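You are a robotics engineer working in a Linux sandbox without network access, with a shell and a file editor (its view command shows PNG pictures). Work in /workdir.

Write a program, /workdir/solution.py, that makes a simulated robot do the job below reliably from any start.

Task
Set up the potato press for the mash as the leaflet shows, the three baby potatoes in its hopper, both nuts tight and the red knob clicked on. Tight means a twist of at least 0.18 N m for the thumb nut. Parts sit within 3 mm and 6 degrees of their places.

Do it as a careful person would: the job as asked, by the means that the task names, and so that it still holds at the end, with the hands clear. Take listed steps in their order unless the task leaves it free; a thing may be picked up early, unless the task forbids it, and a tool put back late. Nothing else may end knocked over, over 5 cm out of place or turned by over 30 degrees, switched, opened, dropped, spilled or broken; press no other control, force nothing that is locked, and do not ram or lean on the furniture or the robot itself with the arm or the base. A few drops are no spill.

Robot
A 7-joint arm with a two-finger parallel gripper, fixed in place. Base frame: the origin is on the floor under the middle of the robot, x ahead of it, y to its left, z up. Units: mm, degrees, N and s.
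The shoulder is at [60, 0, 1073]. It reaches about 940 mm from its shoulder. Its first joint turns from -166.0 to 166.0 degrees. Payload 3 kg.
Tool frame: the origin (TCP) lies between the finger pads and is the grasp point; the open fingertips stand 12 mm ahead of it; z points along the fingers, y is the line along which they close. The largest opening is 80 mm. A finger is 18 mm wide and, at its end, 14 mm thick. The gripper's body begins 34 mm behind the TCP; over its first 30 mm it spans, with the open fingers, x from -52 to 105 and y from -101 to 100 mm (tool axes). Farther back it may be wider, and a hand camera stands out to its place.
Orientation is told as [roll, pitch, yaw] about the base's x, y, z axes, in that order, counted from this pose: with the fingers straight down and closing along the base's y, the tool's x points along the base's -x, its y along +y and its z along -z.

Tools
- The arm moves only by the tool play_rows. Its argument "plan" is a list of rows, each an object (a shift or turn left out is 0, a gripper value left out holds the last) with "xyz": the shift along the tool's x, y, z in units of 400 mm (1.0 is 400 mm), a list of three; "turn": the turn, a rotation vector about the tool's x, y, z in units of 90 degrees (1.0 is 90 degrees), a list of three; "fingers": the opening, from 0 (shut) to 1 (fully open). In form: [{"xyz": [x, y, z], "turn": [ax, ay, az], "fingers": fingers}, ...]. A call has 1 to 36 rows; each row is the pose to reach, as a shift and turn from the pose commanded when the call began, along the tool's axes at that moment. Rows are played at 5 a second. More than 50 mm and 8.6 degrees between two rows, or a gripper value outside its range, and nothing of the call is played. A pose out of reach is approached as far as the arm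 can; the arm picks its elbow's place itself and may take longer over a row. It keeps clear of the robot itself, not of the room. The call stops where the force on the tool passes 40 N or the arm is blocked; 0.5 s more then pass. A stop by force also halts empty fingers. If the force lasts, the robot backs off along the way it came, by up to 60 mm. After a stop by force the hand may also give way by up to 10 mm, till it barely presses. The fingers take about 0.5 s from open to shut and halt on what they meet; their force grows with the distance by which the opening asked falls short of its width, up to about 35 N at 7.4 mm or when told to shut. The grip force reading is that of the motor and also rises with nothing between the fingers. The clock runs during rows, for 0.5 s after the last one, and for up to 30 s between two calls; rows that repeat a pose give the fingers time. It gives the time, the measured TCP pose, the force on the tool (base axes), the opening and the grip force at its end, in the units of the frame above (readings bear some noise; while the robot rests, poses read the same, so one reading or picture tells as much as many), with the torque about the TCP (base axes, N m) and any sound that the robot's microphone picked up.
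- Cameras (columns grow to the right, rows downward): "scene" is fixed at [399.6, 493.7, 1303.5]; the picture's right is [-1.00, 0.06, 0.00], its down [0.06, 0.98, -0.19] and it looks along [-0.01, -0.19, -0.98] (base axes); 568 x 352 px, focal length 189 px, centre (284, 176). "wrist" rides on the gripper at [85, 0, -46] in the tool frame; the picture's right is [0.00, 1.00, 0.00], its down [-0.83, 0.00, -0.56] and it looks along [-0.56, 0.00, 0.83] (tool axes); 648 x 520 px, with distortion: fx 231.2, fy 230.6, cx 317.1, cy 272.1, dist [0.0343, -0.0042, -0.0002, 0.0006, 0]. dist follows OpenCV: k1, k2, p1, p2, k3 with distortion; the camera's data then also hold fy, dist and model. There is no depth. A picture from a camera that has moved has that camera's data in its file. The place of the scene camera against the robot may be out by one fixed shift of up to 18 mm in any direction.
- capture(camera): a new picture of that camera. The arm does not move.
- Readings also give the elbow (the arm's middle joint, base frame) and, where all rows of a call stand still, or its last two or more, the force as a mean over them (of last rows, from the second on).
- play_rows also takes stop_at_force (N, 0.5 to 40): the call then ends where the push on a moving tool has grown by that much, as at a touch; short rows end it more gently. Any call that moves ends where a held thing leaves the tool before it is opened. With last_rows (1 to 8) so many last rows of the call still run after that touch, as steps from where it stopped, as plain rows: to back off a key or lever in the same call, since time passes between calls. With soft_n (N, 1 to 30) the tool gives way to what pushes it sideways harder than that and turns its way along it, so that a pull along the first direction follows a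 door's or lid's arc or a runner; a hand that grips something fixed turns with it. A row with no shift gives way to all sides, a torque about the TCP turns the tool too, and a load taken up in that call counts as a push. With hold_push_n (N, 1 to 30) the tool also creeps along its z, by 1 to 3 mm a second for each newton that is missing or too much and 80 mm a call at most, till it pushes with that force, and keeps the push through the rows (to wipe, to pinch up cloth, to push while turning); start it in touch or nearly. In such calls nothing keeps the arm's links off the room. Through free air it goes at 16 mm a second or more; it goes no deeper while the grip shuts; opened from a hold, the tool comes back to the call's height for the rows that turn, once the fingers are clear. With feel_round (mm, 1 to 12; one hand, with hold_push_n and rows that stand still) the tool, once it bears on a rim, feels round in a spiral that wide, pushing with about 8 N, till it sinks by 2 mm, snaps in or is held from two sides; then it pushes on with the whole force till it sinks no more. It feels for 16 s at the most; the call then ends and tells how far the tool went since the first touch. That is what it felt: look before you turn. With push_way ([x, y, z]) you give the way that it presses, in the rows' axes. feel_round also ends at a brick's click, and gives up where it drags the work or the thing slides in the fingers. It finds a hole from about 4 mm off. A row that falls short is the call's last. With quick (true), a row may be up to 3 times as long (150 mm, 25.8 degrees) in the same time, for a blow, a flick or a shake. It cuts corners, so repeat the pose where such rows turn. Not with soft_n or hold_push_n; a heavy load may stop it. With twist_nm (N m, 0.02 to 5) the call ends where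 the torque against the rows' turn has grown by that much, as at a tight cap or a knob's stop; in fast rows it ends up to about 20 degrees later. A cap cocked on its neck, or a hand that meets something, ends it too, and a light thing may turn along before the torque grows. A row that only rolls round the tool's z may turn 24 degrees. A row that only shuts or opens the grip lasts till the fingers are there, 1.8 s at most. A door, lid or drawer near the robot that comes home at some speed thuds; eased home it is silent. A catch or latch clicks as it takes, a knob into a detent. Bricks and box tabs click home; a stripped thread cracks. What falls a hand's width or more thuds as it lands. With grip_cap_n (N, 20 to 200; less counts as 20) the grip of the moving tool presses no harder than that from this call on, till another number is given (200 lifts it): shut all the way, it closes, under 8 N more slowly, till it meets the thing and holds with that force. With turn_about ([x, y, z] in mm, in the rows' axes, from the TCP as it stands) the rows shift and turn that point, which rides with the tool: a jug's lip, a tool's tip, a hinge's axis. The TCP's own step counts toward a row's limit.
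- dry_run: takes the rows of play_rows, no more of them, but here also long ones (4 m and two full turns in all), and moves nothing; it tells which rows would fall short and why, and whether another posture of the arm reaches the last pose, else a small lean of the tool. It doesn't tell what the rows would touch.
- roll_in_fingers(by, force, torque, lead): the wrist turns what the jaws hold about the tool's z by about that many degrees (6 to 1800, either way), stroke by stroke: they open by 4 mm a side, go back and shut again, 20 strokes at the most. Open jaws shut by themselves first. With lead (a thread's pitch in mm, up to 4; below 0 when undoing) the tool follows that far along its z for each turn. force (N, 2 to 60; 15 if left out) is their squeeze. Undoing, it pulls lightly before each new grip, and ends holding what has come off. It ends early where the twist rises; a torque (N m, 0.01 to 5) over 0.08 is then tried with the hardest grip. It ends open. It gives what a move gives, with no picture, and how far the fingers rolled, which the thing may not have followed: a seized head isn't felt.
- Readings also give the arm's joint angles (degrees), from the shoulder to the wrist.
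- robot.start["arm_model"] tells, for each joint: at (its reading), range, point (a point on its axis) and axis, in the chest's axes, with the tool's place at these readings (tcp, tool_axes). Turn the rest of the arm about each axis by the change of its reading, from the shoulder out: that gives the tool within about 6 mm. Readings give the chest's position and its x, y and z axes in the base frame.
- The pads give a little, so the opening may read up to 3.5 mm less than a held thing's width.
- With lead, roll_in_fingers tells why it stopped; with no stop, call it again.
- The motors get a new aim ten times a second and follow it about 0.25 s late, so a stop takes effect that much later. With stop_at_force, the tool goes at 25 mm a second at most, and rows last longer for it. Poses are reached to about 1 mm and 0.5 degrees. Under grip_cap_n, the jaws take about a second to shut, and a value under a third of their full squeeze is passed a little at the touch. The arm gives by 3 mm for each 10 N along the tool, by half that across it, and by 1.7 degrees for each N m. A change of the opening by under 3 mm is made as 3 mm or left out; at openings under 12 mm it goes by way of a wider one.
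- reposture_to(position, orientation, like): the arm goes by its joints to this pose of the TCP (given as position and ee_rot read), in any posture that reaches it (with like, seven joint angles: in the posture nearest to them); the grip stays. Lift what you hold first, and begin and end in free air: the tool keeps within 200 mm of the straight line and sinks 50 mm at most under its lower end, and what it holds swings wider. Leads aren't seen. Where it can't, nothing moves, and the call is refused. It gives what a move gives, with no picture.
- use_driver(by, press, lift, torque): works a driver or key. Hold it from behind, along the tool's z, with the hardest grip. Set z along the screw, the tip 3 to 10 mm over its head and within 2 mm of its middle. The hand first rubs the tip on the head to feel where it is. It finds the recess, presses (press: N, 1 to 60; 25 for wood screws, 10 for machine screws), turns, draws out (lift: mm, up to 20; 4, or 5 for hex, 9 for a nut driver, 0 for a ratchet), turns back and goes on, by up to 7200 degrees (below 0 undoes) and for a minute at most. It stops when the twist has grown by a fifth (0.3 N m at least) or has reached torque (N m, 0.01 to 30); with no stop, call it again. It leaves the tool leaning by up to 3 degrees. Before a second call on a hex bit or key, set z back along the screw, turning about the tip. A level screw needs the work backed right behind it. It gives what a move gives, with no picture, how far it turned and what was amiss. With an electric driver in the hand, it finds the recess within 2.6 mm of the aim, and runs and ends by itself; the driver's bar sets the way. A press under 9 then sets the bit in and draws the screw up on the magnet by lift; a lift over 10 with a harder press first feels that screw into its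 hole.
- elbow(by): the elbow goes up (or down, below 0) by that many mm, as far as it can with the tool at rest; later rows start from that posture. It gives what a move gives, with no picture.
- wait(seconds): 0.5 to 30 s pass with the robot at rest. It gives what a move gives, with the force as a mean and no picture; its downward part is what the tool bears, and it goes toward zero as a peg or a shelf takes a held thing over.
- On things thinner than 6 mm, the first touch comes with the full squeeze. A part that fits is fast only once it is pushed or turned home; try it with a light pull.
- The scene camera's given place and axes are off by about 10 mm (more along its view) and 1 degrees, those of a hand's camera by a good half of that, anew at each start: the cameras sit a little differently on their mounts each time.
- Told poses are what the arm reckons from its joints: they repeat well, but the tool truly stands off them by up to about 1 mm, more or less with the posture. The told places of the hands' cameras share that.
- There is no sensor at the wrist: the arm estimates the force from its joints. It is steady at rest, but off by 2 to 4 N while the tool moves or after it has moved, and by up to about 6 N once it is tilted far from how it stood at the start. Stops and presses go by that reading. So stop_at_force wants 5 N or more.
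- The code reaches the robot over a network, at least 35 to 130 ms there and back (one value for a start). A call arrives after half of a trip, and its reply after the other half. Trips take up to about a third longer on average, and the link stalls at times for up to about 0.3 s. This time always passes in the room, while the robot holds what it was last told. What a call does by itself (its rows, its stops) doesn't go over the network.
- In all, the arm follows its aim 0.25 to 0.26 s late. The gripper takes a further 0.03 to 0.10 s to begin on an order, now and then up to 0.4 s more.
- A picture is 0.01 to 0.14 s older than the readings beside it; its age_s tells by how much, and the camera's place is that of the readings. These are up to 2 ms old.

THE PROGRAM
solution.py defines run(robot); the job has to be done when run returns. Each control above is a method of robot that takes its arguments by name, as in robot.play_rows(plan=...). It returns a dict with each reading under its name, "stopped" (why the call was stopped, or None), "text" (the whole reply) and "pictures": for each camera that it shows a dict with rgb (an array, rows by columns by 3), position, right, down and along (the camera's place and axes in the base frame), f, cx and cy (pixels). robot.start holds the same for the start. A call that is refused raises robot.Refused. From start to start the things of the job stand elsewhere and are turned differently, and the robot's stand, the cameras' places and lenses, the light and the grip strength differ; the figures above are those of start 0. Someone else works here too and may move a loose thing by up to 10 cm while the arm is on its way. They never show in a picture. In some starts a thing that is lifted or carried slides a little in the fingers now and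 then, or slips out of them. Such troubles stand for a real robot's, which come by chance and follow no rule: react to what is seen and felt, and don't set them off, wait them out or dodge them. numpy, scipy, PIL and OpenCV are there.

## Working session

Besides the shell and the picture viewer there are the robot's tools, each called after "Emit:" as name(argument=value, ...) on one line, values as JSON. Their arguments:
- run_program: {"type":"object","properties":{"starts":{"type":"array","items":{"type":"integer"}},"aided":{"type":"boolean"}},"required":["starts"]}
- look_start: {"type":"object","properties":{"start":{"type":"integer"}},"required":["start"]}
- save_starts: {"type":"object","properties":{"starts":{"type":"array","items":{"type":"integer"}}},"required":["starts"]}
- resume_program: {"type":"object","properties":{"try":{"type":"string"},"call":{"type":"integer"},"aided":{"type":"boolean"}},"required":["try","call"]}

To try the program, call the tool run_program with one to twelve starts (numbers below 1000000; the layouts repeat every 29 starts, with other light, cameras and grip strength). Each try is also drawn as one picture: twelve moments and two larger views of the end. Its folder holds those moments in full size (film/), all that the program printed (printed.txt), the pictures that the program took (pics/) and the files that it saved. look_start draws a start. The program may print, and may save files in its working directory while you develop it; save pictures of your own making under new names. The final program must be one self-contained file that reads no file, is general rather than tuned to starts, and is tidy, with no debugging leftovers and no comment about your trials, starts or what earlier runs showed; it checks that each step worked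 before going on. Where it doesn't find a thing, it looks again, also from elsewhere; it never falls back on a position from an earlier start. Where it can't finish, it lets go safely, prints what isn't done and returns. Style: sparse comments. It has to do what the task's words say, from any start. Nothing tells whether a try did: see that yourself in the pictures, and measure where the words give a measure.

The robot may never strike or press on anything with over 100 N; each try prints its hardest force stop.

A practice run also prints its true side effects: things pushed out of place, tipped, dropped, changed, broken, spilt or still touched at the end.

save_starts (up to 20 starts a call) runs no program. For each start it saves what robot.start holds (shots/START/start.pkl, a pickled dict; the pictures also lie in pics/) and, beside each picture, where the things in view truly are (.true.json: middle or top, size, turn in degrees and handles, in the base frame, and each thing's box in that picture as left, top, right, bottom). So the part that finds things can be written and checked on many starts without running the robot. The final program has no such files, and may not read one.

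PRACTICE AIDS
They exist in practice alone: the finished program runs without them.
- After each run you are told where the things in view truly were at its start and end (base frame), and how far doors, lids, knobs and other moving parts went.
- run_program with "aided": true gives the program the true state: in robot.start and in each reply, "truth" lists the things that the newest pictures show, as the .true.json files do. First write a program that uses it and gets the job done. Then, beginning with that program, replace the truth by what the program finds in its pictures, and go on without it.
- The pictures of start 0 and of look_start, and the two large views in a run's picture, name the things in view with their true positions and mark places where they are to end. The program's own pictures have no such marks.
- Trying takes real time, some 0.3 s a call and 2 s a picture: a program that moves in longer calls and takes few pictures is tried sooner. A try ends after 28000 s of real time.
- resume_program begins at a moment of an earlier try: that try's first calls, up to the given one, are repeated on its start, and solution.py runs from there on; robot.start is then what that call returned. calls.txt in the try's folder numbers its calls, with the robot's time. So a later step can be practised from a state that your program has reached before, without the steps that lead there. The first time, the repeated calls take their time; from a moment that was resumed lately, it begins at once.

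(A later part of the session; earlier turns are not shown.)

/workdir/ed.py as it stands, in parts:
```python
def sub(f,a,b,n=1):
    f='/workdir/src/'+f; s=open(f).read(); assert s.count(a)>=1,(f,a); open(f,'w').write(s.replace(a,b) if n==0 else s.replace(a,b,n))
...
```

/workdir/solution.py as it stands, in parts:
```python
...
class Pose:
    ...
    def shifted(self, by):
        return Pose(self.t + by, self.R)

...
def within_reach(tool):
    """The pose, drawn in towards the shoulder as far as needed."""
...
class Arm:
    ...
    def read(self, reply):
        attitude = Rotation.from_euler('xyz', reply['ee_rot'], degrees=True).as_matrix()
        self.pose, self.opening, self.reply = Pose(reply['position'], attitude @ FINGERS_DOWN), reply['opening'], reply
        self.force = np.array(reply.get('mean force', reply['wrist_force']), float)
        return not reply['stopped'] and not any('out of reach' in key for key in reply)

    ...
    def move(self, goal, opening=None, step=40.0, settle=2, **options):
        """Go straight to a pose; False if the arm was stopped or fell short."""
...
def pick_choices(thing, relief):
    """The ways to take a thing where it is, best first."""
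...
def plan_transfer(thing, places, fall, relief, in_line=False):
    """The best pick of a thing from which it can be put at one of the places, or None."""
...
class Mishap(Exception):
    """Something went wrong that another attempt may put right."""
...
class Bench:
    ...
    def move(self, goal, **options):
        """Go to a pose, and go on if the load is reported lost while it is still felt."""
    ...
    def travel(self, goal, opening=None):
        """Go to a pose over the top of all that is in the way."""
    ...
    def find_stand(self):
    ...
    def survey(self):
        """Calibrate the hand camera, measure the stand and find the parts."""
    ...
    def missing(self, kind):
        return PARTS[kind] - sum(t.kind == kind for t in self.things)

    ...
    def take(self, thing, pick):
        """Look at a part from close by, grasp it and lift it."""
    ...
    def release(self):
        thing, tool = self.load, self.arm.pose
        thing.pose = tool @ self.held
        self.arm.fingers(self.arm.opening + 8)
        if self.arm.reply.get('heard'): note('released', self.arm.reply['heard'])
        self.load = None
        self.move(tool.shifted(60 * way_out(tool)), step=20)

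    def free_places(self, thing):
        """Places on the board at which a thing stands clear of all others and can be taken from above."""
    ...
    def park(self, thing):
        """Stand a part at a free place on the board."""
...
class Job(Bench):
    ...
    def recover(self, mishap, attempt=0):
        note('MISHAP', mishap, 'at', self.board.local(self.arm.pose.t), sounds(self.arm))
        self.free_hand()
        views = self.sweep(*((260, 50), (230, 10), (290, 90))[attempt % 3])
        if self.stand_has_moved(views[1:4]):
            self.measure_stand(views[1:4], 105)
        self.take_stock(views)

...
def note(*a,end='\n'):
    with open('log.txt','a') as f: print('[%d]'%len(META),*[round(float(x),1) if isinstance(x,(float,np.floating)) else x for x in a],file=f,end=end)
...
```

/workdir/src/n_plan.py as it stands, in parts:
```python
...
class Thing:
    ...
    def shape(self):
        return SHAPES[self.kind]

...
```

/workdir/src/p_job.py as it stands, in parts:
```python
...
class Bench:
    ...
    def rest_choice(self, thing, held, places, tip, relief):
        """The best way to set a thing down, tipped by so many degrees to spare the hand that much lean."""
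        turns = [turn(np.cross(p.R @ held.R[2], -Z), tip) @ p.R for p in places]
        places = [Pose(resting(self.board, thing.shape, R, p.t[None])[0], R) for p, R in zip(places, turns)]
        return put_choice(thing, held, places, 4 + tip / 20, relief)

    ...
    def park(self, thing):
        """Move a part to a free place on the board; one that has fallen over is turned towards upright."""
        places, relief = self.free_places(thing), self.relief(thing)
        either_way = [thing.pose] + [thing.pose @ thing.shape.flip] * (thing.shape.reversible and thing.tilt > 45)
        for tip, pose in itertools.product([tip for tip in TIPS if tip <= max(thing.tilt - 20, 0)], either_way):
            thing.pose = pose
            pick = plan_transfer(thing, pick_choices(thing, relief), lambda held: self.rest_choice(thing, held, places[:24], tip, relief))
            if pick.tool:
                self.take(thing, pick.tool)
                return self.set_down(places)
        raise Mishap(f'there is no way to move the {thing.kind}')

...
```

```bash
cd /workdir && cat src/d_view.py src/e_calib.py src/f_find.py
```

```text
# ---------------------------------------------------------------- pictures

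def hand_boxes(opening):
    """The hand as boxes (middle, half sides) in the tool frame; the first four are the fingers."""
    boxes = [((0, s * (opening / 2 + y), z), half)
             for y, z, half in ((7, 1, (9, 7, 11)), (16, -22, (10.5, 11, 13))) for s in (1, -1)]
    boxes += [((0, 0, -45), (23, 103, 11)), ((0, 0, -82), (32, 104, 26)), ((-40, 0, -56), (12, 18, 19)),
              ((92, 0, -54), (17, 15, 17)), ((55, 0, -76), (25, 6, 16)), ((0, 0, -150), (44, 44, 45)),
              ((0, -60, -132), (24, 30, 24))]
    return np.array(boxes, float)


def sample(image, px):
    px = np.asarray(px, np.float32)
    flat = px.reshape(-1, px.shape[-2], 2)
    out = cv2.remap(image, flat, None, cv2.INTER_LINEAR, borderMode=cv2.BORDER_REPLICATE)
    return out.reshape(px.shape[:-1] + image.shape[2:])


def tones(rgb):
    """Redness off the line from wood to grey, blueness, and lightness."""
    r, g, b = np.moveaxis(np.log(np.maximum(rgb, 0) + 6), -1, 0)
    return np.stack([r - g + 0.6 * (b - g), b - g, (r + g + b) / 3], -1)


class View:
    """An undistorted picture with the poses of its camera and of the tool."""

    def __init__(self, picture, tool=None, opening=80.0, mount=Pose(), wood=USUAL_WOOD):
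        self.K = np.array([[picture['f'], 0, picture['cx']], [0, picture.get('fy', picture['f']), picture['cy']], [0, 0, 1]])
        rgb = np.ascontiguousarray(picture['rgb'])
        self.size = np.array(rgb.shape[1::-1])
        dist = np.array(picture.get('dist', np.zeros(5)), float)
        maps = cv2.initUndistortRectifyMap(self.K, dist, None, self.K, tuple(self.size), cv2.CV_32FC1)
        self.rgb = cv2.remap(rgb, *maps, cv2.INTER_CUBIC, borderMode=cv2.BORDER_REPLICATE)
        self.valid = cv2.remap(np.ones(rgb.shape[:2], np.uint8), *maps, cv2.INTER_NEAREST)
        axes = np.array([picture['right'], picture['down'], picture['along']], float).T
        self.told = Pose(picture['position'], Rotation.from_matrix(axes).as_matrix())
        self.camera, self.tool, self.opening, self.wood = self.told @ mount, tool, opening, wood
        self.prepare()

    def prepare(self):
        self.smooth = cv2.GaussianBlur(self.rgb.astype(np.float32), (0, 0), 0.6)
        self.tones = tones(self.smooth)
        dx, dy = (cv2.Sobel(self.smooth, cv2.CV_32F, *order) / 8 for order in ((1, 0), (0, 1)))
        dx, dy = (2 * d - d.mean(2, keepdims=True) for d in (dx, dy))
        xx, yy, xy = (dx * dx).mean(2), (dy * dy).mean(2), (dx * dy).mean(2)
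        total = xx + yy + (1.5 + 0.04 * self.smooth.mean(2)) ** 2
        self.grain = cv2.GaussianBlur(np.dstack([(xx - yy) / total, 2 * xy / total]), (0, 0), 0.6)

    def shrunk(self, factor):
        view = copy.copy(self)
        view.rgb, view.valid = (cv2.resize(image, None, fx=1 / factor, fy=1 / factor, interpolation=cv2.INTER_AREA)
                                for image in (self.rgb, self.valid))
        view.size, view.K = np.array(view.valid.shape[::-1]), self.K / factor
        view.K[:2, 2] += 0.5 / factor - 0.5
        view.prepare()
        return view

    def likeness(self, px, colour):
        low, high = COLOURS[colour] + self.wood
        tone = sample(self.tones, px)
        beyond = np.maximum(np.maximum(low - tone, tone - high), 0) / [0.025, 0.06, 0.2]
        return 1 / (1 + dot(beyond, beyond))

    def edginess(self, px, normal):
        """Near 1 on an edge with that normal, near 0 on plain or mottled ground."""
        x, y = normal.T
        return dot(sample(self.grain, px), np.c_[x * x - y * y, 2 * x * y])

    def project(self, points):
        c = self.camera.local(points)
        return c[..., :2] / np.maximum(c[..., 2:], 1) * np.diag(self.K)[:2] + self.K[:2, 2]

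    def rays(self, px):
        px = np.asarray(px, float)
        return unit(np.c_[(px - self.K[:2, 2]) / np.diag(self.K)[:2], np.ones(len(px))] @ self.camera.R.T)

    def on_level(self, px, z):
        rays = self.rays(px)
        return self.camera.t + rays * ((z - self.camera.t[2]) / np.minimum(rays[:, 2:], -1e-3))

    def slope(self, points):
        """Pixels moved for each mm of a point, as 2 x 3 matrices."""
        c = self.camera.local(points)
        rows = self.camera.R.T[None, :2] - (c[:, :2] / c[:, 2:])[..., None] * self.camera.axis
        return rows * self.K[0, 0] / c[:, 2, None, None]

    def shows(self, points, margin=1.0):
        """Whether points lie in the picture and are not behind the hand."""
        px = self.project(points)
        seen = ((px > 3) & (px < self.size - 4)).all(1)
        seen[seen] = self.valid[tuple(px[seen, ::-1].astype(int).T)] > 0
        if self.tool is not None:
            eye, boxes = self.tool.local(self.camera.t), hand_boxes(self.opening)[:5]
            way = self.tool.local(points)[:, None] - eye + 1e-6
            a, b = ((boxes[:, 0] + s * (boxes[:, 1] + margin) - eye) / way for s in (-1, 1))
            enter, leave = np.minimum(a, b).max(2), np.maximum(a, b).min(2)
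            seen &= ~((enter < leave) & (enter < 1) & (leave > 0)).any(1)
        return seen


class Outline:
    """The visible edges and some visible surface points of a shape in one view."""

    def __init__(self, shape, pose, view, others=(), most=240):
        eye = pose.local(view.camera.t)
        way = unit(eye - shape.points)
        a, b = (shape.face_a * way).sum(1), (shape.face_b * way).sum(1)
        rim = (a > 0) != (b > 0)

        def visible(points, outward, chosen, most):
            chosen = np.flatnonzero(chosen)
            if len(chosen) > most:
                chosen = np.random.default_rng(0).choice(chosen, most, replace=False)
            chosen = chosen[~shape.hides(points[chosen] + 0.6 * outward[chosen], eye)]
            own = len(chosen)
            chosen = chosen[view.shows(pose(points[chosen]))]
            for other, where in others:
                chosen = chosen[~other.hides(where.local(pose(points[chosen])), where.local(view.camera.t))]
            return chosen, len(chosen) / max(own, 1)

        edge, self.share = visible(shape.points, shape.outward, rim | (shape.sharp & (a > 0) & (b > 0)), most)
        self.view, self.points, self.along = view, shape.points[edge], shape.along[edge]
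        self.weight = np.where(rim[edge], 1.0, 0.4) * shape.length[edge] / shape.length.mean()
        self.surface = shape.skin[visible(shape.skin, shape.facing, dot(shape.facing, unit(eye - shape.skin)) > 0.35, most // 3)[0]]

    def placed(self, pose):
        """Edge points in space and in the picture, their normals there, and the pixel slopes."""
        points = pose(self.points)
        slope = self.view.slope(points)
        along = unit(np.einsum('nij,nj->ni', slope, self.along @ pose.R.T))
        return points, self.view.project(points), along[:, ::-1] * [1, -1], slope


def nearest_edges(view, px, normal, reach):
    """Offset along each normal of the likeliest edge within reach, and its strength from 0 to 1."""
    steps = np.arange(-reach - 1, reach + 1.01, 0.5)
    line = px[:, None] + steps[:, None] * normal[:, None]
    side = (normal[:, ::-1] * [1, -1])[:, None]
    colours = sum(sample(view.smooth, line + k * side) for k in (-1, 0, 1)) / 3
    change = colours[:, 2:] - colours[:, :-2]
    level = colours[:, 1:-1].mean(2)
    tint = change - change.mean(2, keepdims=True)
    rise = np.sqrt(change.mean(2) ** 2 + 4 * (tint ** 2).mean(2))
    left, mid, right = rise[:, :-2], rise[:, 1:-1], rise[:, 2:]
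    offset = steps[2:-2] + 0.25 * (left - right) / np.minimum(left - 2 * mid + right, -1e-6)
    contrast = (mid / (1.5 + 0.04 * level[:, 1:-1])) ** 2
    strength = np.where((mid >= left) & (mid > right), contrast / (1 + contrast), 0)
    best = (strength * contrast ** 0.2 * np.exp(-(steps[2:-2] / reach) ** 2 * 1.5)).argmax(1)
    rows = np.arange(len(px))
    return np.clip(offset[rows, best], -reach, reach), strength[rows, best]


def refine(shape, pose, views, slack, others=(), reaches=(4, 3, 2, 2), frame=np.eye(3), prior=None, pivot=None):
    """Fit a pose to the edges in the views; slack is its play (mm, degrees) along and about frame's axes."""
    prior = prior or pose
    pivot = shape.middle if pivot is None else pivot
    stiffness = np.diag(1 / np.asarray(slack, float)) @ np.kron(np.eye(2), frame.T)
    for reach in reaches:
        rows = []
        for view in views:
            outline = Outline(shape, pose, view, others)
            if len(outline.points) > 5:
                points, px, normal, slope = outline.placed(pose)
                offset, strength = nearest_edges(view, px, normal, reach)
                shift = np.einsum('ni,nij->nj', normal, slope)
                spin = np.cross(points - pose(pivot), shift) * np.pi / 180
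                rows.append(np.c_[shift, spin, offset, strength * outline.weight])
        if not rows:
            break
        rows = np.vstack(rows)
        J, offset, weight = rows[:, :6], rows[:, 6], rows[:, 7]
        drift = np.r_[pose(pivot) - prior(pivot), turn_vector(pose.R @ prior.R.T)]
        step = np.zeros(6)
        for scale in reach * np.array([0.6, 0.4, 0.3, 0.25, 0.25]):
            w = weight / (1 + ((offset - J @ step) / scale) ** 2) ** 2
            step = np.linalg.solve(J.T * w @ J + stiffness.T @ stiffness,
                                   J.T * w @ offset - stiffness.T @ stiffness @ drift)
        pose = pose.turned(turn(step[3:], np.linalg.norm(step[3:])), pose(pivot)).shifted(step[:3])
    return pose


def calibrate(views):
    """The hand camera's true pose against its told one, from features matched between views."""
    sift = cv2.SIFT_create(2000, contrastThreshold=0.015, enable_precise_upscale=True)
    found = []
    for view in views:
        grey = cv2.createCLAHE(2.0, (6, 6)).apply(cv2.cvtColor(view.rgb, cv2.COLOR_RGB2GRAY))
        keys, looks = sift.detectAndCompute(grey, None)
        rays = view.rays([k.pt for k in keys])
        free = view.shows(view.camera.t + 300 * rays, margin=8)
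        found.append((rays[free] @ view.camera.R, np.sqrt(looks / looks.sum(1, keepdims=True))[free]))
    pairs = []
    for (i, (rays_i, looks_i)), (j, (rays_j, looks_j)) in itertools.combinations(enumerate(found), 2):
        gap = np.sqrt(np.maximum(2 - 2 * looks_i @ looks_j.T, 0))
        rows, (best, second) = np.arange(len(gap)), np.argpartition(gap, 1, axis=1)[:, :2].T
        sure = (gap[rows, best] < 0.8 * gap[rows, second]) & (gap.argmin(0)[best] == rows)
        pairs.append(np.c_[np.tile([i, j], (sure.sum(), 1)), rays_i[sure], rays_j[best[sure]]])
    pairs = np.vstack(pairs)
    i, j = pairs[:, :2].astype(int).T

    def mount(x):
        return Pose(x[:3], turn(x[3:], np.linalg.norm(x[3:])))

    def misses(x):
        cameras = [view.told @ mount(x) for view in views]
        t, R = np.array([c.t for c in cameras]), np.array([c.R for c in cameras])
        a, b = np.einsum('nij,nj->ni', R[i], pairs[:, 2:5]), np.einsum('nij,nj->ni', R[j], pairs[:, 5:])
        across_a, across_b = np.cross(t[j] - t[i], a), np.cross(t[j] - t[i], b)
        return views[0].K[0, 0] * (across_a * b).sum(1) / np.sqrt((across_a ** 2 + across_b ** 2).sum(1) + 1e-9)

    x = np.zeros(6)
    for scale in (4, 2, 1, 0.4):
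        x = least_squares(lambda x: np.r_[misses(x), x / [30, 30, 30, 3, 3, 3]], x, loss='cauchy', f_scale=scale,
                          x_scale=[5, 5, 5, 1, 1, 1]).x
    return mount(x)


# ---------------------------------------------------------------- finding things

def match(shape, pose, views, others=(), shifts=np.zeros((1, 3)), most=240):
    """How well edges and colour bear out the pose, for each shift of it: from about 0 to 1."""
    edges, colour, total = np.zeros(len(shifts)), np.zeros(len(shifts)), 0.0
    for view in views:
        if view.camera.local(pose(shape.middle))[2] < 30:
            continue
        outline = Outline(shape, pose, view, others, most)
        if len(outline.points) > 5 and len(outline.surface) > 2:
            points, _, normal, _ = outline.placed(pose)
            weight = outline.share / np.linalg.norm(pose(shape.middle) - view.camera.t)
            edges += weight * view.edginess(view.project(points + shifts[:, None]), normal) @ outline.weight / outline.weight.sum()
            colour += weight * view.likeness(view.project(pose(outline.surface) + shifts[:, None]), shape.colour).mean(1)
            total += weight
    return np.maximum(edges, 0) * colour / (total + 1e-4) ** 2


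def ground(board, points):
    u, v, _ = np.moveaxis(board.local(points), -1, 0)
    return board.t[2] - BOARD_THICK * ((abs(u) > BOARD_HALF[0]) | (abs(v) > BOARD_HALF[1]))


def resting(board, shape, R, middles):
    """Origins of the shape when it is lowered onto the board or the table with its middle over these points."""
    points = (shape.points - shape.middle) @ R.T
    points = points[points[:, 2] < points[:, 2].min() + BOARD_THICK]
    points = points[np.random.default_rng(0).permutation(len(points))[:60]]
    middles = middles * [1, 1, 0]
    lift = (ground(board, middles[:, None] + points) - points[:, 2]).max(1)
    return middles + lift[:, None] * Z - R @ shape.middle


def standing(board, shape, place):
    """The attitudes in which a part may stand near a place: upright, or askew over the board's edge."""
    if not shape.round:
        return [turn(Z, yaw) for yaw in range(0, 180, int(np.clip(500 / shape.radius, 5, 30)))]
    place, attitudes = board.local(place), [np.eye(3)]
    for k in (0, 1):
        if abs(abs(place[k]) - BOARD_HALF[k]) < shape.radius + 35:
            hinge = np.cross(Z, board.R[:, k] * np.sign(place[k]))
            attitudes += [turn(hinge, tilt) for tilt in ((12, 20) if shape.radius > 30 else (15, 30, 50))]
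    return attitudes


def fallen(board, shape, place):
    """The attitudes in which a round part lies when it has fallen over."""
    if not shape.round:
        return []
    profile = np.c_[np.hypot(*shape.points[:, :2].T), shape.points[:, 2] - shape.cloud[:, 2].mean()].round(1)
    hull = ConvexHull(np.vstack([profile, profile * [-1, 1]]))
    attitudes = []
    for ends, (out, up, _) in zip(hull.points[hull.simplices], hull.equations):
        tilt, along = np.degrees(np.arctan2(out, -up)), ends @ [up, -out]
        if along.prod() < 0 and np.ptp(along) > 6 and abs(tilt) > 175 and not shape.reversible:
            attitudes.append(turn(X, 180))
        elif along.prod() < 0 and np.ptp(along) > 6 and 30 < tilt < 175:
            attitudes += [turn(Z, yaw) @ turn(X, tilt) for yaw in range(0, 360, 15)]
    return attitudes


def nearest_views(views, place):
    return sorted(views, key=lambda view: np.linalg.norm(view.camera.t - place))[:4]


def search(shape, views, board, spots, others=(), attitudes=standing, tries=6):
    """Poses (with their match, best first) at which a part seems to rest, in the 60 mm squares round the spots."""
    step = 3 if shape.radius < 50 else 5
    square = np.mgrid[-30:30:step, -30:30:step, 0:1].reshape(3, -1).T @ board.R.T
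    rough = []
    for spot in spots:
        near = nearest_views(views, spot)
        probes = spot + square + Z * min(shape.height / 2, 8)
        if np.mean([view.likeness(view.project(probes), shape.colour) for view in near], axis=0).max() < 0.45:
            continue
        for R in attitudes(board, shape, spot):
            origins = resting(board, shape, R, spot + square)
            middle = origins.mean(0)
            score = match(shape, Pose(middle, R), near, shifts=origins - middle, most=90)
            rough.append((score.max(), Pose(origins[score.argmax()], R), near))
    found = []
    for _, pose, near in sorted(rough, key=lambda entry: -entry[0]):
        known = any(other is shape and np.linalg.norm(pose(shape.middle) - where(shape.middle)) < 15 for other, where in others)
        tried = any(np.linalg.norm(pose.t - other.t) < 9 and angle(pose.axis, other.axis) < 9 for _, other in found)
        if len(found) < tries and not known and not tried:
            pose = settle(shape, pose, near, board, others)
            found.append((match(shape, pose, near, others)[0], pose))
    return sorted(found, key=lambda entry: -entry[0])


def settle(shape, pose, views, board, others=(), reaches=(4, 3, 2, 2)):
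    """Refine the pose of a part; one that stands about upright on the board or the table stands flat on it."""
    def upright():
        R = level(pose).R
        flat = Pose(resting(board, shape, R, pose(shape.middle)[None])[0], R)
        return flat if angle(pose.axis, Z) < min(6, 250 / shape.radius) and pose.t[2] - flat.t[2] < 7 else None

    spin = 0.01 if shape.round else 20
    if not upright():
        pose = refine(shape, pose, views, [9, 9, 2, 9, 9, spin], others, reaches, frame=pose.R)
    return refine(shape, upright(), views, [9, 9, 0.2, 0.01, 0.01, spin], others, reaches) if upright() else pose


def lattice(*axes):
    return np.stack(np.meshgrid(*axes, indexing='ij'), -1).reshape(-1, len(axes))


def find_near(shape, pose, views, frame, pivot, shifts, turns, slack, others=()):
    """The best fit, with its match, among shifts and turns of a pose along and about the frame's axes."""
    coarse = [view.shrunk(3 if np.linalg.norm(pose(shape.middle) - view.camera.t) < 140 else 2) for view in views]
    rough = []
    for spin in turns:
        turned = pose.turned(turn(frame @ spin, np.linalg.norm(spin)), pose(pivot))
        score = match(shape, turned, coarse, others, shifts @ frame.T, 90)
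        rough.append((score.max(), turned.shifted(frame @ shifts[score.argmax()])))
    rough.sort(key=lambda entry: -entry[0])
    fits = [refine(shape, start, views, slack, others, (7, 5, 3, 2), frame, pivot=pivot) for _, start in rough[:4]]
    return max(((match(shape, fit, views, others)[0], fit) for fit in fits), key=lambda entry: entry[0])


def search_widely(shape, views, board, spots, others):
    """As `search`, but also for a part that has fallen over or come to lie on something."""
    found = search(shape, views, board, spots, others)
    tilts, steps = np.arange(-24, 25, 6), np.arange(-12, 13, 3)
    perched = [find_near(shape, level(pose), nearest_views(views, pose.t), np.eye(3), shape.middle,
                         lattice(steps, steps, np.arange(3, 25, 3)), lattice(tilts, tilts, [0]), [5] * 6, others)
               for _, pose in found[:3]]
    found += [(0.85 * score, pose) for score, pose in perched + search(shape, views, board, spots, others, fallen)]
    return sorted(found, key=lambda entry: -entry[0])


def green_patch(view):
    """The middle of a green area as large as the stand's plate, if the view shows one within reach."""
    grid = np.moveaxis(np.mgrid[-400:1000:8, -900:1000:8, BOARD_LEVEL + PLATE_TOP:BOARD_LEVEL + PLATE_TOP + 1], 0, -1)[:, :, 0]
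    green = view.likeness(view.project(grid), 'green') * view.shows(grid.reshape(-1, 3)).reshape(grid.shape[:2])
    share = cv2.GaussianBlur(green, (0, 0), 5)
    return grid.reshape(-1, 3)[share.argmax()] if share.max() > 0.6 else None
```

```bash
cd /workdir && cat dbg.py mk.sh ed.py lg.sh show.sh t23.py dev.py
```

```text
import pickle, time
np.set_printoptions(suppress=True, precision=1, linewidth=200)
NAMES={'catch bowl':'bowl','black spacer':'spacer','hopper cradle':'cradle','steel hopper':'hopper','ricing disc':'disc','boiled baby potato':'potato','plunger':'plunger','cross bar':'bar','guide bush':'bush','thumb nut':'nut','palm knob':'knob','press stand':'stand'}
META=[]
def note(*a,end='\n'):
    with open('log.txt','a') as f: print('[%d]'%len(META),*[round(float(x),1) if isinstance(x,(float,np.floating)) else x for x in a],file=f,end=end)
def look(self):
    r=self.robot.capture(camera='wrist')
    v=View(r['pictures']['wrist'], self.arm.pose, self.arm.opening, self.mount, self.wood); v.truth=r.get('truth')
    P=lambda p: None if p is None else (p.t,p.R)
    META.append(dict(tool=P(self.arm.pose),opening=self.arm.opening,mount=P(self.mount),wood=self.wood,board=P(self.board),things=[(t.kind,P(t.pose),t.seated) for t in self.things],load=self.things.index(self.load) if self.load in self.things else None,held=P(self.held),seen_held=P(self.seen_held),truth=v.truth,time=r.get('time_s'),joints=self.arm.reply['joint angles']))
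    pickle.dump(META,open('meta.pkl','wb'))
    return v
Bench.look=look
def _true(thing,views):
    c=[t for v in views for t in getattr(v,'truth',None) or [] if NAMES.get(t['name'])==thing.kind]
    return min(c,key=lambda t:np.linalg.norm(t['centre']-thing.middle)) if c else None
def error(job,thing,views,R=np.eye(3)):
    t=_true(thing,views)
    return '' if t is None else 'ERR %s t%d'%((t['centre']-thing.middle)@R,t['tilt'])
def truly(job,thing,views,seat):
    t=_true(thing,views)
    return '' if t is None else '%s t%d'%(seat.local(t['centre'])-thing.shape.middle,t['tilt'])
def sounds(arm): return {k:v for k,v in arm.reply.items() if k not in ('text','time_s','position','ee_rot','wrist_force','joint angles','elbow','chest position','chest axes','pictures','truth',"joints allow a turn about the tool's z of")}
#!/bin/bash
cat src/*.py dbg.py $1 > solution.py
def sub(f,a,b,n=1):
    f='/workdir/src/'+f; s=open(f).read(); assert s.count(a)>=1,(f,a); open(f,'w').write(s.replace(a,b) if n==0 else s.replace(a,b,n))
def between(f,a,b,new):
    f='/workdir/src/'+f; s=open(f).read(); i=s.index(a); j=s.index(b,i) if b else len(s); open(f,'w').write(s[:i]+new+s[j:])
#!/bin/bash
# short digest of a batch
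for d in runs/$1_*; do echo "## $d $(tail -1 $d/calls.txt | cut -c1-50) $(cut -c1-200 $d/printed.txt | tail -2)"; grep -E "MISHAP|SLID|false alarm|parking|clear|gone" $d/log.txt | grep -v "sank and bears" | sed -e "s/{'stopped': .*//" -e 's/  */ /g' | cut -c1-${2:-110} | head -${3:-12}; done
#!/bin/bash
# show.sh RUN PATTERN N
grep -v -E "\] elbow|found" runs/$1/log.txt | sed -e "s/{'stopped': .*//" -e 's/  */ /g' -e "s/; the commanded pose is now the measured one//g" | grep -m1 -A$3 -E "$2" | cut -c1-${4:-150}
from dev import *
import dev
dev.note=lambda *a,**k: print('   ',*a)
class Stop(Exception): pass
class B(Job):
    def __init__(s): s.phantoms=[]; s.load=None
    def take(s,thing,tool):
        s.load,s.held=thing,tool.inverse()@thing.pose
        print('    take lean',round(angle(tool.axis,-Z)),'cam up' if tool.R[2,0]>0 else 'cam down','tcp',s.board.local(tool.t),'held',s.held(thing.shape.middle))
    def travel(s,*a): raise Stop
V=runviews('runs/030_start96'); v=V[13]
for kind in ('spacer','bush','nut','knob','hopper','plunger','disc','bowl'):
    sh=SHAPES[kind]
    Rs=fallen(v.board,sh,np.zeros(3))
    if kind=='knob': Rs=Rs+[turn(X,180)]
    by={}
    for R in Rs: by.setdefault(round(angle(R[:,2],Z)),[]).append(R)
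    for tilt,rs in by.items():
        for R in rs[::6]:
            b=B(); b.board=v.board; b.things=[t for t in V[13].things if t.kind in ('stand','potato','bar')]; b.stand=b.things[0]
            th=Thing(kind,Pose(resting(b.board,sh,R,b.board([[330,0,0]]))[0],R)); b.things.append(th)
            print(kind,tilt,'heading',round(heading(b.board.R.T@R[:,2]))); t=time.time()
            try: b.park(th)
            except Stop: pass
            except Mishap as m: print('   ',m)
            print('    %.1fs'%(time.time()-t))
import glob,pickle,sys,time,os
exec(''.join(open(f).read() for f in sorted(glob.glob('/workdir/src/*.py'))))
np.set_printoptions(suppress=True,precision=2,linewidth=200)
def L(f): return pickle.load(open(f,'rb'))
def mount(x): return Pose(x[:3],Rotation.from_rotvec(x[3:6],degrees=True).as_matrix())
def oldview(f,m=Pose()):
    d=L(f); v=View(d['pic'],Pose(d['p'],d['R']),80,m); v.truth=d['truth']; return v
def overlay(v,items,centre=None,half=60,size=480,label=''):
    c=v.project(centre if centre is not None else items[0][1](items[0][0].middle)); k=size/(2*half)
    M=np.array([[k,0,size/2-k*c[0]],[0,k,size/2-k*c[1]]])
    im=cv2.warpAffine(np.ascontiguousarray(v.rgb[...,::-1]),M,(size,size),flags=cv2.INTER_CUBIC)
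    im=(255*(im/255.)**0.75).astype(np.uint8)
    for sh,po in items:
        o=Outline(sh,po,v,most=2000)
        for q,w in zip(v.project(po(o.points))@M[:,:2].T+M[:,2],o.weight): cv2.circle(im,tuple((q*8).astype(int)),8,(255,0,255),-1,cv2.LINE_AA,3)
    cv2.putText(im,label,(4,16),0,0.5,(0,255,255),1); return im
def sheet(ims,cols,f='v/a.png'):
    ims=list(ims)
    while len(ims)%cols: ims.append(ims[0]*0)
    cv2.imwrite(f,np.vstack([np.hstack(ims[i:i+cols]) for i in range(0,len(ims),cols)]))
NAMES={'catch bowl':'bowl','black spacer':'spacer','hopper cradle':'cradle','steel hopper':'hopper','ricing disc':'disc','boiled baby potato':'potato','plunger':'plunger','cross bar':'bar','guide bush':'bush','thumb nut':'nut','palm knob':'knob','press stand':'stand'}
SV='s0 s1 s2 s3 s4 c0 c1 c2 c3 c4 c5'.split()
DIRS=sorted(glob.glob('/workdir/runs/010_*')+glob.glob('/workdir/runs/013_*'))
def survey(d):
    c=L(d+'/cache.pkl'); m=Pose(*c['m']); return [oldview(f'{d}/{n}.pkl',m) for n in SV],[(k,Pose(t,R)) for k,t,R in c['truth']]
import json
def runviews(d):
    """views of a debug run, index as in its log (1-based -> list index-1)"""
    M=L(d+'/meta.pkl'); fs=sorted(f for f in glob.glob(d+'/pics/*_wrist.png') if not f.endswith('/000_wrist.png')); fs=fs[len(fs)-len(M):]
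    class Lazy:
        meta=M
        def __len__(s): return len(M)
        def __getitem__(s,i):
            m=M[i-1]; f=fs[i-1]; j=json.load(open(f[:-4]+'.json')); j['rgb']=cv2.imread(f)[...,::-1]
            mo=M[-1]['mount']; v=View(j,Pose(*m['tool']),m['opening'],Pose(*mo),M[-1].get('wood',USUAL_WOOD)); v.truth=m['truth']; v.file=f
            v.things=[Thing(k,Pose(*p),s_) for k,p,s_ in m['things']]; v.load=None if m['load'] is None else v.things[m['load']]
            v.held=m['held'] and Pose(*m['held']); v.seen_held=m.get('seen_held') and Pose(*m['seen_held']); v.board=m['board'] and Pose(*m['board']); return v
    return Lazy()
def crop(v,c,half=100,size=400,label=''):
    return overlay(v,[],c,half,size,label)
```

```bash
cd /workdir && python - <<'E'
from ed import *
sub('p_job.py',"""        either_way = [thing.pose] + [thing.pose @ thing.shape.flip] * (thing.shape.reversible and thing.tilt > 45)
""","""        either_way = [thing.pose]
        if thing.shape.reversible and thing.tilt > 45:
            either_way.append(thing.pose @ thing.shape.flip)
""")
E
timeout 550 python t23.py 2>&1 | tail -150
```

```text
spacer 90 heading -45
    take lean 42 cam up tcp [344.11 -14.17  16.44] held [10.75  0.   17.96]
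    parking spacer [340.    40.     0.57] 0.001298284319866072 lean 48.00129784548418
    1.3s
spacer 90 heading 45
    take lean 25 cam up tcp [344.17  14.11  16.18] held [15.64 -0.   13.79]
    parking spacer [289.58  60.     8.12] 19.99870215454284 lean 45.00129784547985
    2.1s
spacer 90 heading 135
    take lean 48 cam up tcp [315.89  14.17  18.21] held [ 7.49  0.   20.17]
    parking spacer [280.    60.     1.76] 0.001298284319866072 lean 42.00129784548627
    1.2s
spacer 90 heading -135
    take lean 25 cam down tcp [315.83 -14.11  16.69] held [-15.42   0.    14.26]
    parking spacer [264.86  60.     1.75] 9.99870215457194 lean 55.00129784547985
    2.2s
bush 63 heading -45
    take lean 29 cam down tcp [333.45  -3.47  23.13] held [ 0.94 -1.39 12.4 ]
    parking bush [340.    60.     0.01] 0.001298284319866072 lean 34.99913991043919
    1.8s
bush 63 heading 45
    take lean 29 cam down tcp [333.47   3.45  23.94] held [ 1.31 -1.52 13.11]
    parking bush [340.    60.     0.01] 0.001298284319866072 lean 34.99913991043919
    1.8s
bush 63 heading 135
    take lean 43 cam up tcp [326.55   3.47  23.13] held [-4.12 -1.39 11.73]
    parking bush [260.    60.     0.01] 0.001298284319866072 lean 19.99952442081684
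    1.6s
bush 63 heading -135
    take lean 28 cam down tcp [326.53  -3.45  23.13] held [ 1.04 -0.   12.47]
    parking bush [340.    60.     0.01] 0.001298284319866072 lean 34.99932185473216
    1.8s
bush 180 heading 1
    take lean 45 cam up tcp [330.    -0.    16.35] held [-4.84  0.    4.84]
    parking bush [349.04  41.59  19.38] 104.99871600975126 lean 30.001283990484524
    7.6s
nut 90 heading -45
    take lean 25 cam down tcp [331.38  -1.38  20.2 ] held [1.19 0.   7.17]
    parking nut [262.41  60.     5.5 ] 19.99870215454284 lean 45.00129784547985
    3.3s
nut 90 heading 45
    take lean 25 cam down tcp [331.38   1.38  20.2 ] held [ 1.19 -0.    7.17]
    parking nut [262.41  60.     5.5 ] 19.99870215454284 lean 45.00129784547985
    3.5s
nut 90 heading 135
    take lean 55 cam up tcp [328.62   1.38  25.66] held [-9.09 -0.    8.75]
    parking nut [320.    58.78   5.66] 10.000033802287739 lean 24.999966260082726
    2.4s
nut 90 heading -135
    take lean 25 cam down tcp [328.62  -1.38  20.2 ] held [ 1.19 -0.    7.17]
    parking nut [262.41  60.     5.5 ] 19.99870215454284 lean 45.00129784547985
    3.5s
nut 180 heading 1
    take lean 45 cam up tcp [330.    -0.    16.35] held [-6.57  0.    6.57]
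    parking nut [346.71  41.18  16.32] 104.99871600975126 lean 30.00128399048451
    7.7s
knob 88 heading -45
    take lean 34 cam down tcp [326.33   3.69  35.2 ] held [12.16 -2.55  9.13]
    parking knob [282.26  59.6    5.48] 9.998727736727389 lean 45.0012722661744
    3.0s
knob 88 heading 45
    take lean 34 cam down tcp [326.31  -3.67  35.2 ] held [12.16  2.55  9.13]
    parking knob [342.15  39.22   5.48] 9.998791979527306 lean 45.00120803028693
    3.3s
knob 88 heading 135
    take lean 53 cam up tcp [333.67  -3.69  27.51] held [-8.58 -0.   -0.06]
    parking knob [340.    57.71   7.37] 10.000033802287739 lean 24.999966260082708
    3.1s
knob 88 heading -135
    take lean 34 cam down tcp [333.69   3.67  35.2 ] held [12.16  2.55  9.14]
    parking knob [342.15  39.22   5.48] 9.998791979527306 lean 45.00120803028693
    3.5s
knob 180 heading 1
    take lean 60 cam up tcp [330.    -0.    30.76] held [-15.2    0.     8.77]
    parking knob [257.71  47.04  21.72] 95.00025863158227 lean 24.999741375337116
    9.7s
hopper 90 heading -45
    take lean 51 cam down tcp [320.93 -51.22  62.82] held [-19.37 -45.61  22.8 ]
    parking hopper [-320.     -0.     -0.01] 0.001298284319866072 lean 41.99879197328778
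    0.6s
hopper 90 heading 45
    there is no way to move the hopper
    0.4s
hopper 90 heading 135
    take lean 57 cam up tcp [278.74  -8.85  61.9 ] held [ 17.15 -45.3   24.49]
    parking hopper [260.    60.     0.01] 0.001298284319866072 lean 34.99974140366593
    0.5s
hopper 90 heading -135
    there is no way to move the hopper
    0.4s
hopper 180 heading 1
    there is no way to move the hopper
    0.4s
hopper 51 heading -45
    take lean 16 cam down tcp [314.37 -48.51  73.03] held [-17.15 -45.3   24.49]
    parking hopper [-300.     40.     -0.01] 0.001298284319866072 lean 34.99889291903519
    1.3s
hopper 51 heading 45
    take lean 23 cam up tcp [378.51 -15.62  73.03] held [14.04 45.3  26.4 ]
    parking hopper [320.    60.     0.01] 0.001298284319866072 lean 27.99932185957301
    1.1s
hopper 51 heading 135
    take lean 24 cam up tcp [285.38 -18.42  79.17] held [ 14.04 -45.3   26.4 ]
    parking hopper [300.    60.     0.01] 0.001298284319866072 lean 27.99952440977827
    1.2s
hopper 51 heading -135
    take lean 24 cam down tcp [341.45 -51.55  66.89] held [-14.04  45.3   26.4 ]
    parking hopper [-300.     40.     -0.01] 0.001298284319866072 lean 27.99958786045862
    1.5s
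plunger 180 heading 1
    there is no way to move the plunger
    0.7s
plunger 114 heading -45
    take lean 39 cam up tcp [348.07 -18.14  16.49] held [24.24 -0.   10.69]
    parking plunger [275.75  60.    14.31] 19.998702154546784 lean 55.00129784547788
    0.8s
plunger 114 heading 45
    take lean 24 cam down tcp [348.14  18.07  16.1 ] held [-26.33  -0.     3.69]
    parking plunger [-346.41   -0.     23.17] 35.0012978454894 lean 54.99870215452479
    0.8s
plunger 114 heading 135
    take lean 49 cam up tcp [311.93  18.14  18.91] held [20.2  -0.   16.33]
    parking plunger [268.   60.    7.1] 9.99870215457194 lean 55.00129784547986
    0.7s
plunger 114 heading -135
    take lean 24 cam down tcp [311.86 -18.07  16.1 ] held [-26.33  -0.     3.69]
    parking plunger [-326.41   40.     23.17] 35.0012978454894 lean 54.99870215452479
    0.8s
disc 180 heading 1
    there is no way to move the disc
    0.7s
disc 150 heading -45
    there is no way to move the disc
    0.6s
disc 150 heading 45
    there is no way to move the disc
    0.5s
disc 150 heading 135
    there is no way to move the disc
    0.5s
disc 150 heading -135
    there is no way to move the disc
    0.5s
bowl 180 heading 1
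    there is no way to move the bowl
    0.4s
```

View /workdir/start0/pics/000_scene.png

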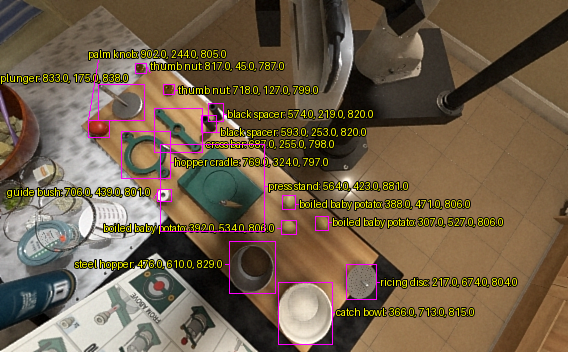

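```bash
cd /workdir && cat > x5.py <<'E'


def run(robot):
    job = Job(robot)
    job.find_stand()
    job.survey()
    rng = np.random.default_rng(int(abs(job.board.t[0] * 100)))
    for kind in KINDS:
        note('===== TOPPLE', kind)
        try:
            thing = max([t for t in job.things if t.kind == kind], key=lambda t: len(pick_choices(t, job.relief(t))))
            relief = job.relief(thing)
            places = job.free_places(thing)[:24]
            tip = {'spacer': 40, 'nut': 70, 'bush': 65, 'knob': 75, 'hopper': 60, 'plunger': 50}[kind]
            pick = plan_transfer(thing, pick_choices(thing, relief), lambda held: job.rest_choice(thing, held, places, tip, relief))
            if not pick.tool:
                note('no way to topple'); continue
            job.take(thing, pick.tool)
            choice = job.rest_choice(thing, job.held, places, tip, job.relief())
            if not choice.tool or choice.cost == np.inf:
                choice = job.rest_choice(thing, job.held, places, tip - 15, job.relief())
            job.travel(choice.tool.shifted(12 * Z))
            job.release()
            job.recover('toppled')
            for attempt in range(5):
                bad = [t for t in job.things if t.kind == kind and t.tilt > 6]
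                note('state', [(t.kind, round(t.tilt)) for t in job.things if t.tilt > 3], 'missing', job.missing(kind),
                     'truth', sorted({(t['name'], round(t['tilt'])) for v in job.overview for t in v.truth if t['tilt'] > 5 and 'potato' not in t['name']}))
                if not bad and not job.missing(kind):
                    break
                try:
                    if not bad:
                        raise Mishap('not seen')
                    job.park(bad[0])
                except Mishap as m:
                    job.recover(m, attempt)
        except Mishap as m:
            job.recover(m)
    job.arm.move(within_reach(job.arm.pose.shifted(60 * Z)))


KINDS = ['spacer', 'nut', 'knob', 'bush']
E
./mk.sh x5.py && python -c "import ast;ast.parse(open('solution.py').read())"; python -m pyflakes solution.py 2>&1 | head
```

```text
python3.13: No module named pyflakes
```

Emit:
run_program(starts=[19,20,22,23], aided=true)

```text
start 19: the program ran to its end; ended at 351 s after 169 calls; force stops 0; side effects: none; picture: runs/031_start19/film.png
truly, at the start (base frame, mm): catch bowl middle [201.0, 768.0, 815.0], turned -75.0 degrees; black spacer middle [400.0, 300.0, 820.0], turned 52.0 degrees; black spacer middle [490.0, 214.0, 820.0], turned -45.0 degrees; hopper cradle middle [628.0, 324.0, 797.0], turned -45.0 degrees; steel hopper middle [334.0, 610.0, 829.0], turned -45.0 degrees; ricing disc middle [111.0, 621.0, 804.0], turned -45.0 degrees; boiled baby potato middle [166.0, 527.0, 806.0], turned -47.0 degrees; boiled baby potato middle [250.0, 534.0, 806.0], turned 23.0 degrees; boiled baby potato middle [246.0, 471.0, 806.0], turned 92.0 degrees; plunger middle [691.0, 176.0, 838.0], turned -45.0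 degrees; cross bar middle [545.0, 255.0, 798.0], turned -45.0 degrees; guide bush middle [532.0, 172.0, 801.0], turned -45.0 degrees; thumb nut middle [750.0, 92.0, 787.0], turned 78.0 degrees; thumb nut middle [687.0, 48.0, 787.0], turned 140.0 degrees; palm knob middle [760.0, 244.0, 805.0], turned -45.0 degrees; press stand middle [423.0, 423.0, 881.0], turned -45.0 degrees
truly, at the end (base frame, mm): catch bowl middle [201.0, 768.0, 815.0], turned -75.0 degrees; black spacer middle [400.0, 300.0, 820.0], turned 52.0 degrees; black spacer middle [613.0, 91.0, 820.0], turned 48.0 degrees; hopper cradle middle [628.0, 324.0, 797.0], turned -45.0 degrees; steel hopper middle [334.0, 610.0, 829.0], turned -45.0 degrees; ricing disc middle [111.0, 621.0, 804.0], turned -45.0 degrees; boiled baby potato middle [166.0, 527.0, 806.0], turned -47.0 degrees; boiled baby potato middle [250.0, 534.0, 806.0], turned 23.0 degrees; boiled baby potato middle [246.0, 471.0, 806.0], turned 92.0 degrees; plunger middle [691.0, 176.0, 838.0], turned -45.0 degrees; cross bar middle [545.0, 255.0, 798.0], turned -45.0 degrees; guide bush middle [508.0, 197.0, 801.0], turned 171.0 degrees; thumb nut middle [474.0, 256.0, 799.0], turned 169.0 degrees; palm knob middle [760.0, 244.0, 805.0], turned -45.0 degrees; press stand middle [423.0, 423.0, 881.0], turned -45.0 degrees; long pastry board middle [423.0, 423.0, 786.0], turned -45.0 degrees

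start 20: the program ran to its end; ended at 616 s after 254 calls; force stops 0; side effects: none; picture: runs/031_start20/film.png
truly, at the start (base frame, mm): catch bowl middle [237.0, 740.0, 815.0], turned -59.0 degrees; black spacer middle [499.0, 218.0, 820.0], turned -40.0 degrees; black spacer middle [452.0, 231.0, 820.0], turned 52.0 degrees; hopper cradle middle [663.0, 289.0, 797.0], turned -45.0 degrees; steel hopper middle [370.0, 575.0, 829.0], turned -45.0 degrees; ricing disc middle [119.0, 585.0, 804.0], turned -55.0 degrees; boiled baby potato middle [201.0, 492.0, 806.0], turned -47.0 degrees; boiled baby potato middle [285.0, 499.0, 806.0], turned 23.0 degrees; boiled baby potato middle [282.0, 436.0, 806.0], turned 92.0 degrees; plunger middle [727.0, 140.0, 838.0], turned -45.0 degrees; cross bar middle [580.0, 220.0, 798.0], turned -45.0 degrees; guide bush middle [728.0, 0.0, 790.0], turned -166.0 degrees; thumb nut middle [612.0, 92.0, 799.0], turned -45.0 degrees; thumb nut middle [655.0, 50.0, 799.0], turned -45.0 degrees; palm knob middle [800.0, 84.0, 793.0], turned 47.0 degrees; press stand middle [458.0, 388.0, 881.0], turned -45.0 degrees
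truly, at the end (base frame, mm): catch bowl middle [237.0, 740.0, 815.0], turned -59.0 degrees; black spacer middle [499.0, 218.0, 820.0], turned -40.0 degrees; black spacer middle [228.0, 569.0, 802.0], turned 155.0 degrees; hopper cradle middle [663.0, 289.0, 797.0], turned -45.0 degrees; steel hopper middle [370.0, 575.0, 829.0], turned -45.0 degrees; ricing disc middle [119.0, 585.0, 804.0], turned -55.0 degrees; boiled baby potato middle [201.0, 492.0, 806.0], turned -47.0 degrees; boiled baby potato middle [285.0, 499.0, 806.0], turned 23.0 degrees; boiled baby potato middle [282.0, 436.0, 806.0], turned 92.0 degrees; plunger middle [727.0, 140.0, 838.0], turned -45.0 degrees; cross bar middle [580.0, 220.0, 798.0], turned -45.0 degrees; guide bush middle [529.0, 175.0, 801.0], turned -29.0 degrees; thumb nut middle [582.0, 134.0, 799.0], turned -106.0 degrees; press stand middle [458.0, 388.0, 881.0], turned -45.0 degrees; long pastry board middle [458.0, 388.0, 786.0], turned -45.0 degrees; measuring jug middle [728.0, 468.0, 833.0], turned -20.0 degrees

start 22: the program ran to its end; ended at 396 s after 166 calls; force stops 0; side effects: none; picture: runs/031_start22/film.png
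truly, at the start (base frame, mm): catch bowl middle [260.0, 748.0, 815.0], turned -45.0 degrees; black spacer middle [462.0, 282.0, 820.0], turned -87.0 degrees; black spacer middle [426.0, 315.0, 820.0], turned -48.0 degrees; hopper cradle middle [663.0, 359.0, 797.0], turned -45.0 degrees; steel hopper middle [370.0, 646.0, 829.0], turned -45.0 degrees; ricing disc middle [110.0, 669.0, 804.0], turned -7.0 degrees; boiled baby potato middle [201.0, 562.0, 806.0], turned -47.0 degrees; boiled baby potato middle [285.0, 570.0, 806.0], turned 23.0 degrees; boiled baby potato middle [281.0, 506.0, 806.0], turned 92.0 degrees; plunger middle [805.0, 137.0, 826.0], turned -178.0 degrees; cross bar middle [580.0, 291.0, 798.0], turned -45.0 degrees; guide bush middle [568.0, 207.0, 801.0], turned -45.0 degrees; thumb nut middle [721.0, 79.0, 787.0], turned -79.0 degrees; thumb nut middle [673.0, 50.0, 787.0], turned 49.0 degrees; palm knob middle [795.0, 280.0, 805.0], turned -45.0 degrees
truly, at the end (base frame, mm): catch bowl middle [260.0, 748.0, 815.0], turned -45.0 degrees; black spacer middle [659.0, 161.0, 820.0], turned -121.0 degrees; black spacer middle [426.0, 315.0, 820.0], turned -48.0 degrees; hopper cradle middle [663.0, 359.0, 797.0], turned -45.0 degrees; steel hopper middle [370.0, 646.0, 829.0], turned -45.0 degrees; ricing disc middle [110.0, 669.0, 804.0], turned -7.0 degrees; boiled baby potato middle [201.0, 562.0, 806.0], turned -47.0 degrees; boiled baby potato middle [285.0, 570.0, 806.0], turned 23.0 degrees; boiled baby potato middle [281.0, 506.0, 806.0], turned 92.0 degrees; plunger middle [805.0, 137.0, 826.0], turned -178.0 degrees; cross bar middle [580.0, 291.0, 798.0], turned -45.0 degrees; guide bush middle [621.0, 167.0, 801.0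], turned -47.0 degrees; thumb nut middle [721.0, 79.0, 787.0], turned -79.0 degrees; thumb nut middle [743.0, 219.0, 799.0], turned 58.0 degrees; palm knob middle [501.0, 274.0, 805.0], turned 38.0 degrees; press leaflet middle [508.0, 844.0, 913.0], turned -47.0 degrees

start 23: the program ran to its end; ended at 759 s after 330 calls; force stops 0; side effects: none; picture: runs/031_start23/film.png
truly, at the start (base frame, mm): catch bowl middle [184.0, 802.0, 812.0], turned 32.0 degrees; black spacer middle [419.0, 282.0, 820.0], turned 137.0 degrees; black spacer middle [480.0, 248.0, 820.0], turned 168.0 degrees; hopper cradle middle [628.0, 324.0, 797.0], turned -45.0 degrees; steel hopper middle [334.0, 610.0, 829.0], turned -45.0 degrees; ricing disc middle [64.0, 650.0, 804.0], turned -70.0 degrees; boiled baby potato middle [166.0, 527.0, 806.0], turned -47.0 degrees; boiled baby potato middle [250.0, 534.0, 806.0], turned 23.0 degrees; boiled baby potato middle [246.0, 471.0, 806.0], turned 92.0 degrees; plunger middle [691.0, 176.0, 838.0], turned -45.0 degrees; cross bar middle [545.0, 255.0, 798.0], turned -45.0 degrees; guide bush middle [448.0, 214.0, 801.0], turned -47.0 degrees; thumb nut middle [577.0, 128.0, 799.0], turned -45.0 degrees; thumb nut middle [702.0, 48.0, 787.0], turned 60.0 degrees; palm knob middle [800.0, 133.0, 793.0], turned -61.0 degrees; press stand middle [423.0, 423.0, 881.0], turned -45.0 degrees
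truly, at the end (base frame, mm): catch bowl middle [183.0, 802.0, 812.0], turned 32.0 degrees; black spacer middle [419.0, 282.0, 820.0], turned 137.0 degrees; black spacer middle [221.0, 624.0, 803.0], turned -135.0 degrees; hopper cradle middle [628.0, 324.0, 797.0], turned -45.0 degrees; steel hopper middle [334.0, 610.0, 829.0], turned -45.0 degrees; ricing disc middle [64.0, 650.0, 804.0], turned -70.0 degrees; boiled baby potato middle [166.0, 527.0, 806.0], turned -47.0 degrees; boiled baby potato middle [250.0, 534.0, 806.0], turned 23.0 degrees; boiled baby potato middle [246.0, 471.0, 806.0], turned 92.0 degrees; plunger middle [691.0, 176.0, 838.0], turned -45.0 degrees; cross bar middle [545.0, 255.0, 798.0], turned -45.0 degrees; guide bush middle [138.0, 593.0, 801.0], turned 83.0 degrees; thumb nut middle [611.0, 125.0, 799.0], turned -175.0 degrees; thumb nut middle [702.0, 48.0, 787.0], turned 60.0 degrees; palm knob middle [530.0, 198.0, 805.0], turned 24.0 degrees; press leaflet middle [468.0, 802.0, 913.0], turned -43.0 degrees
```

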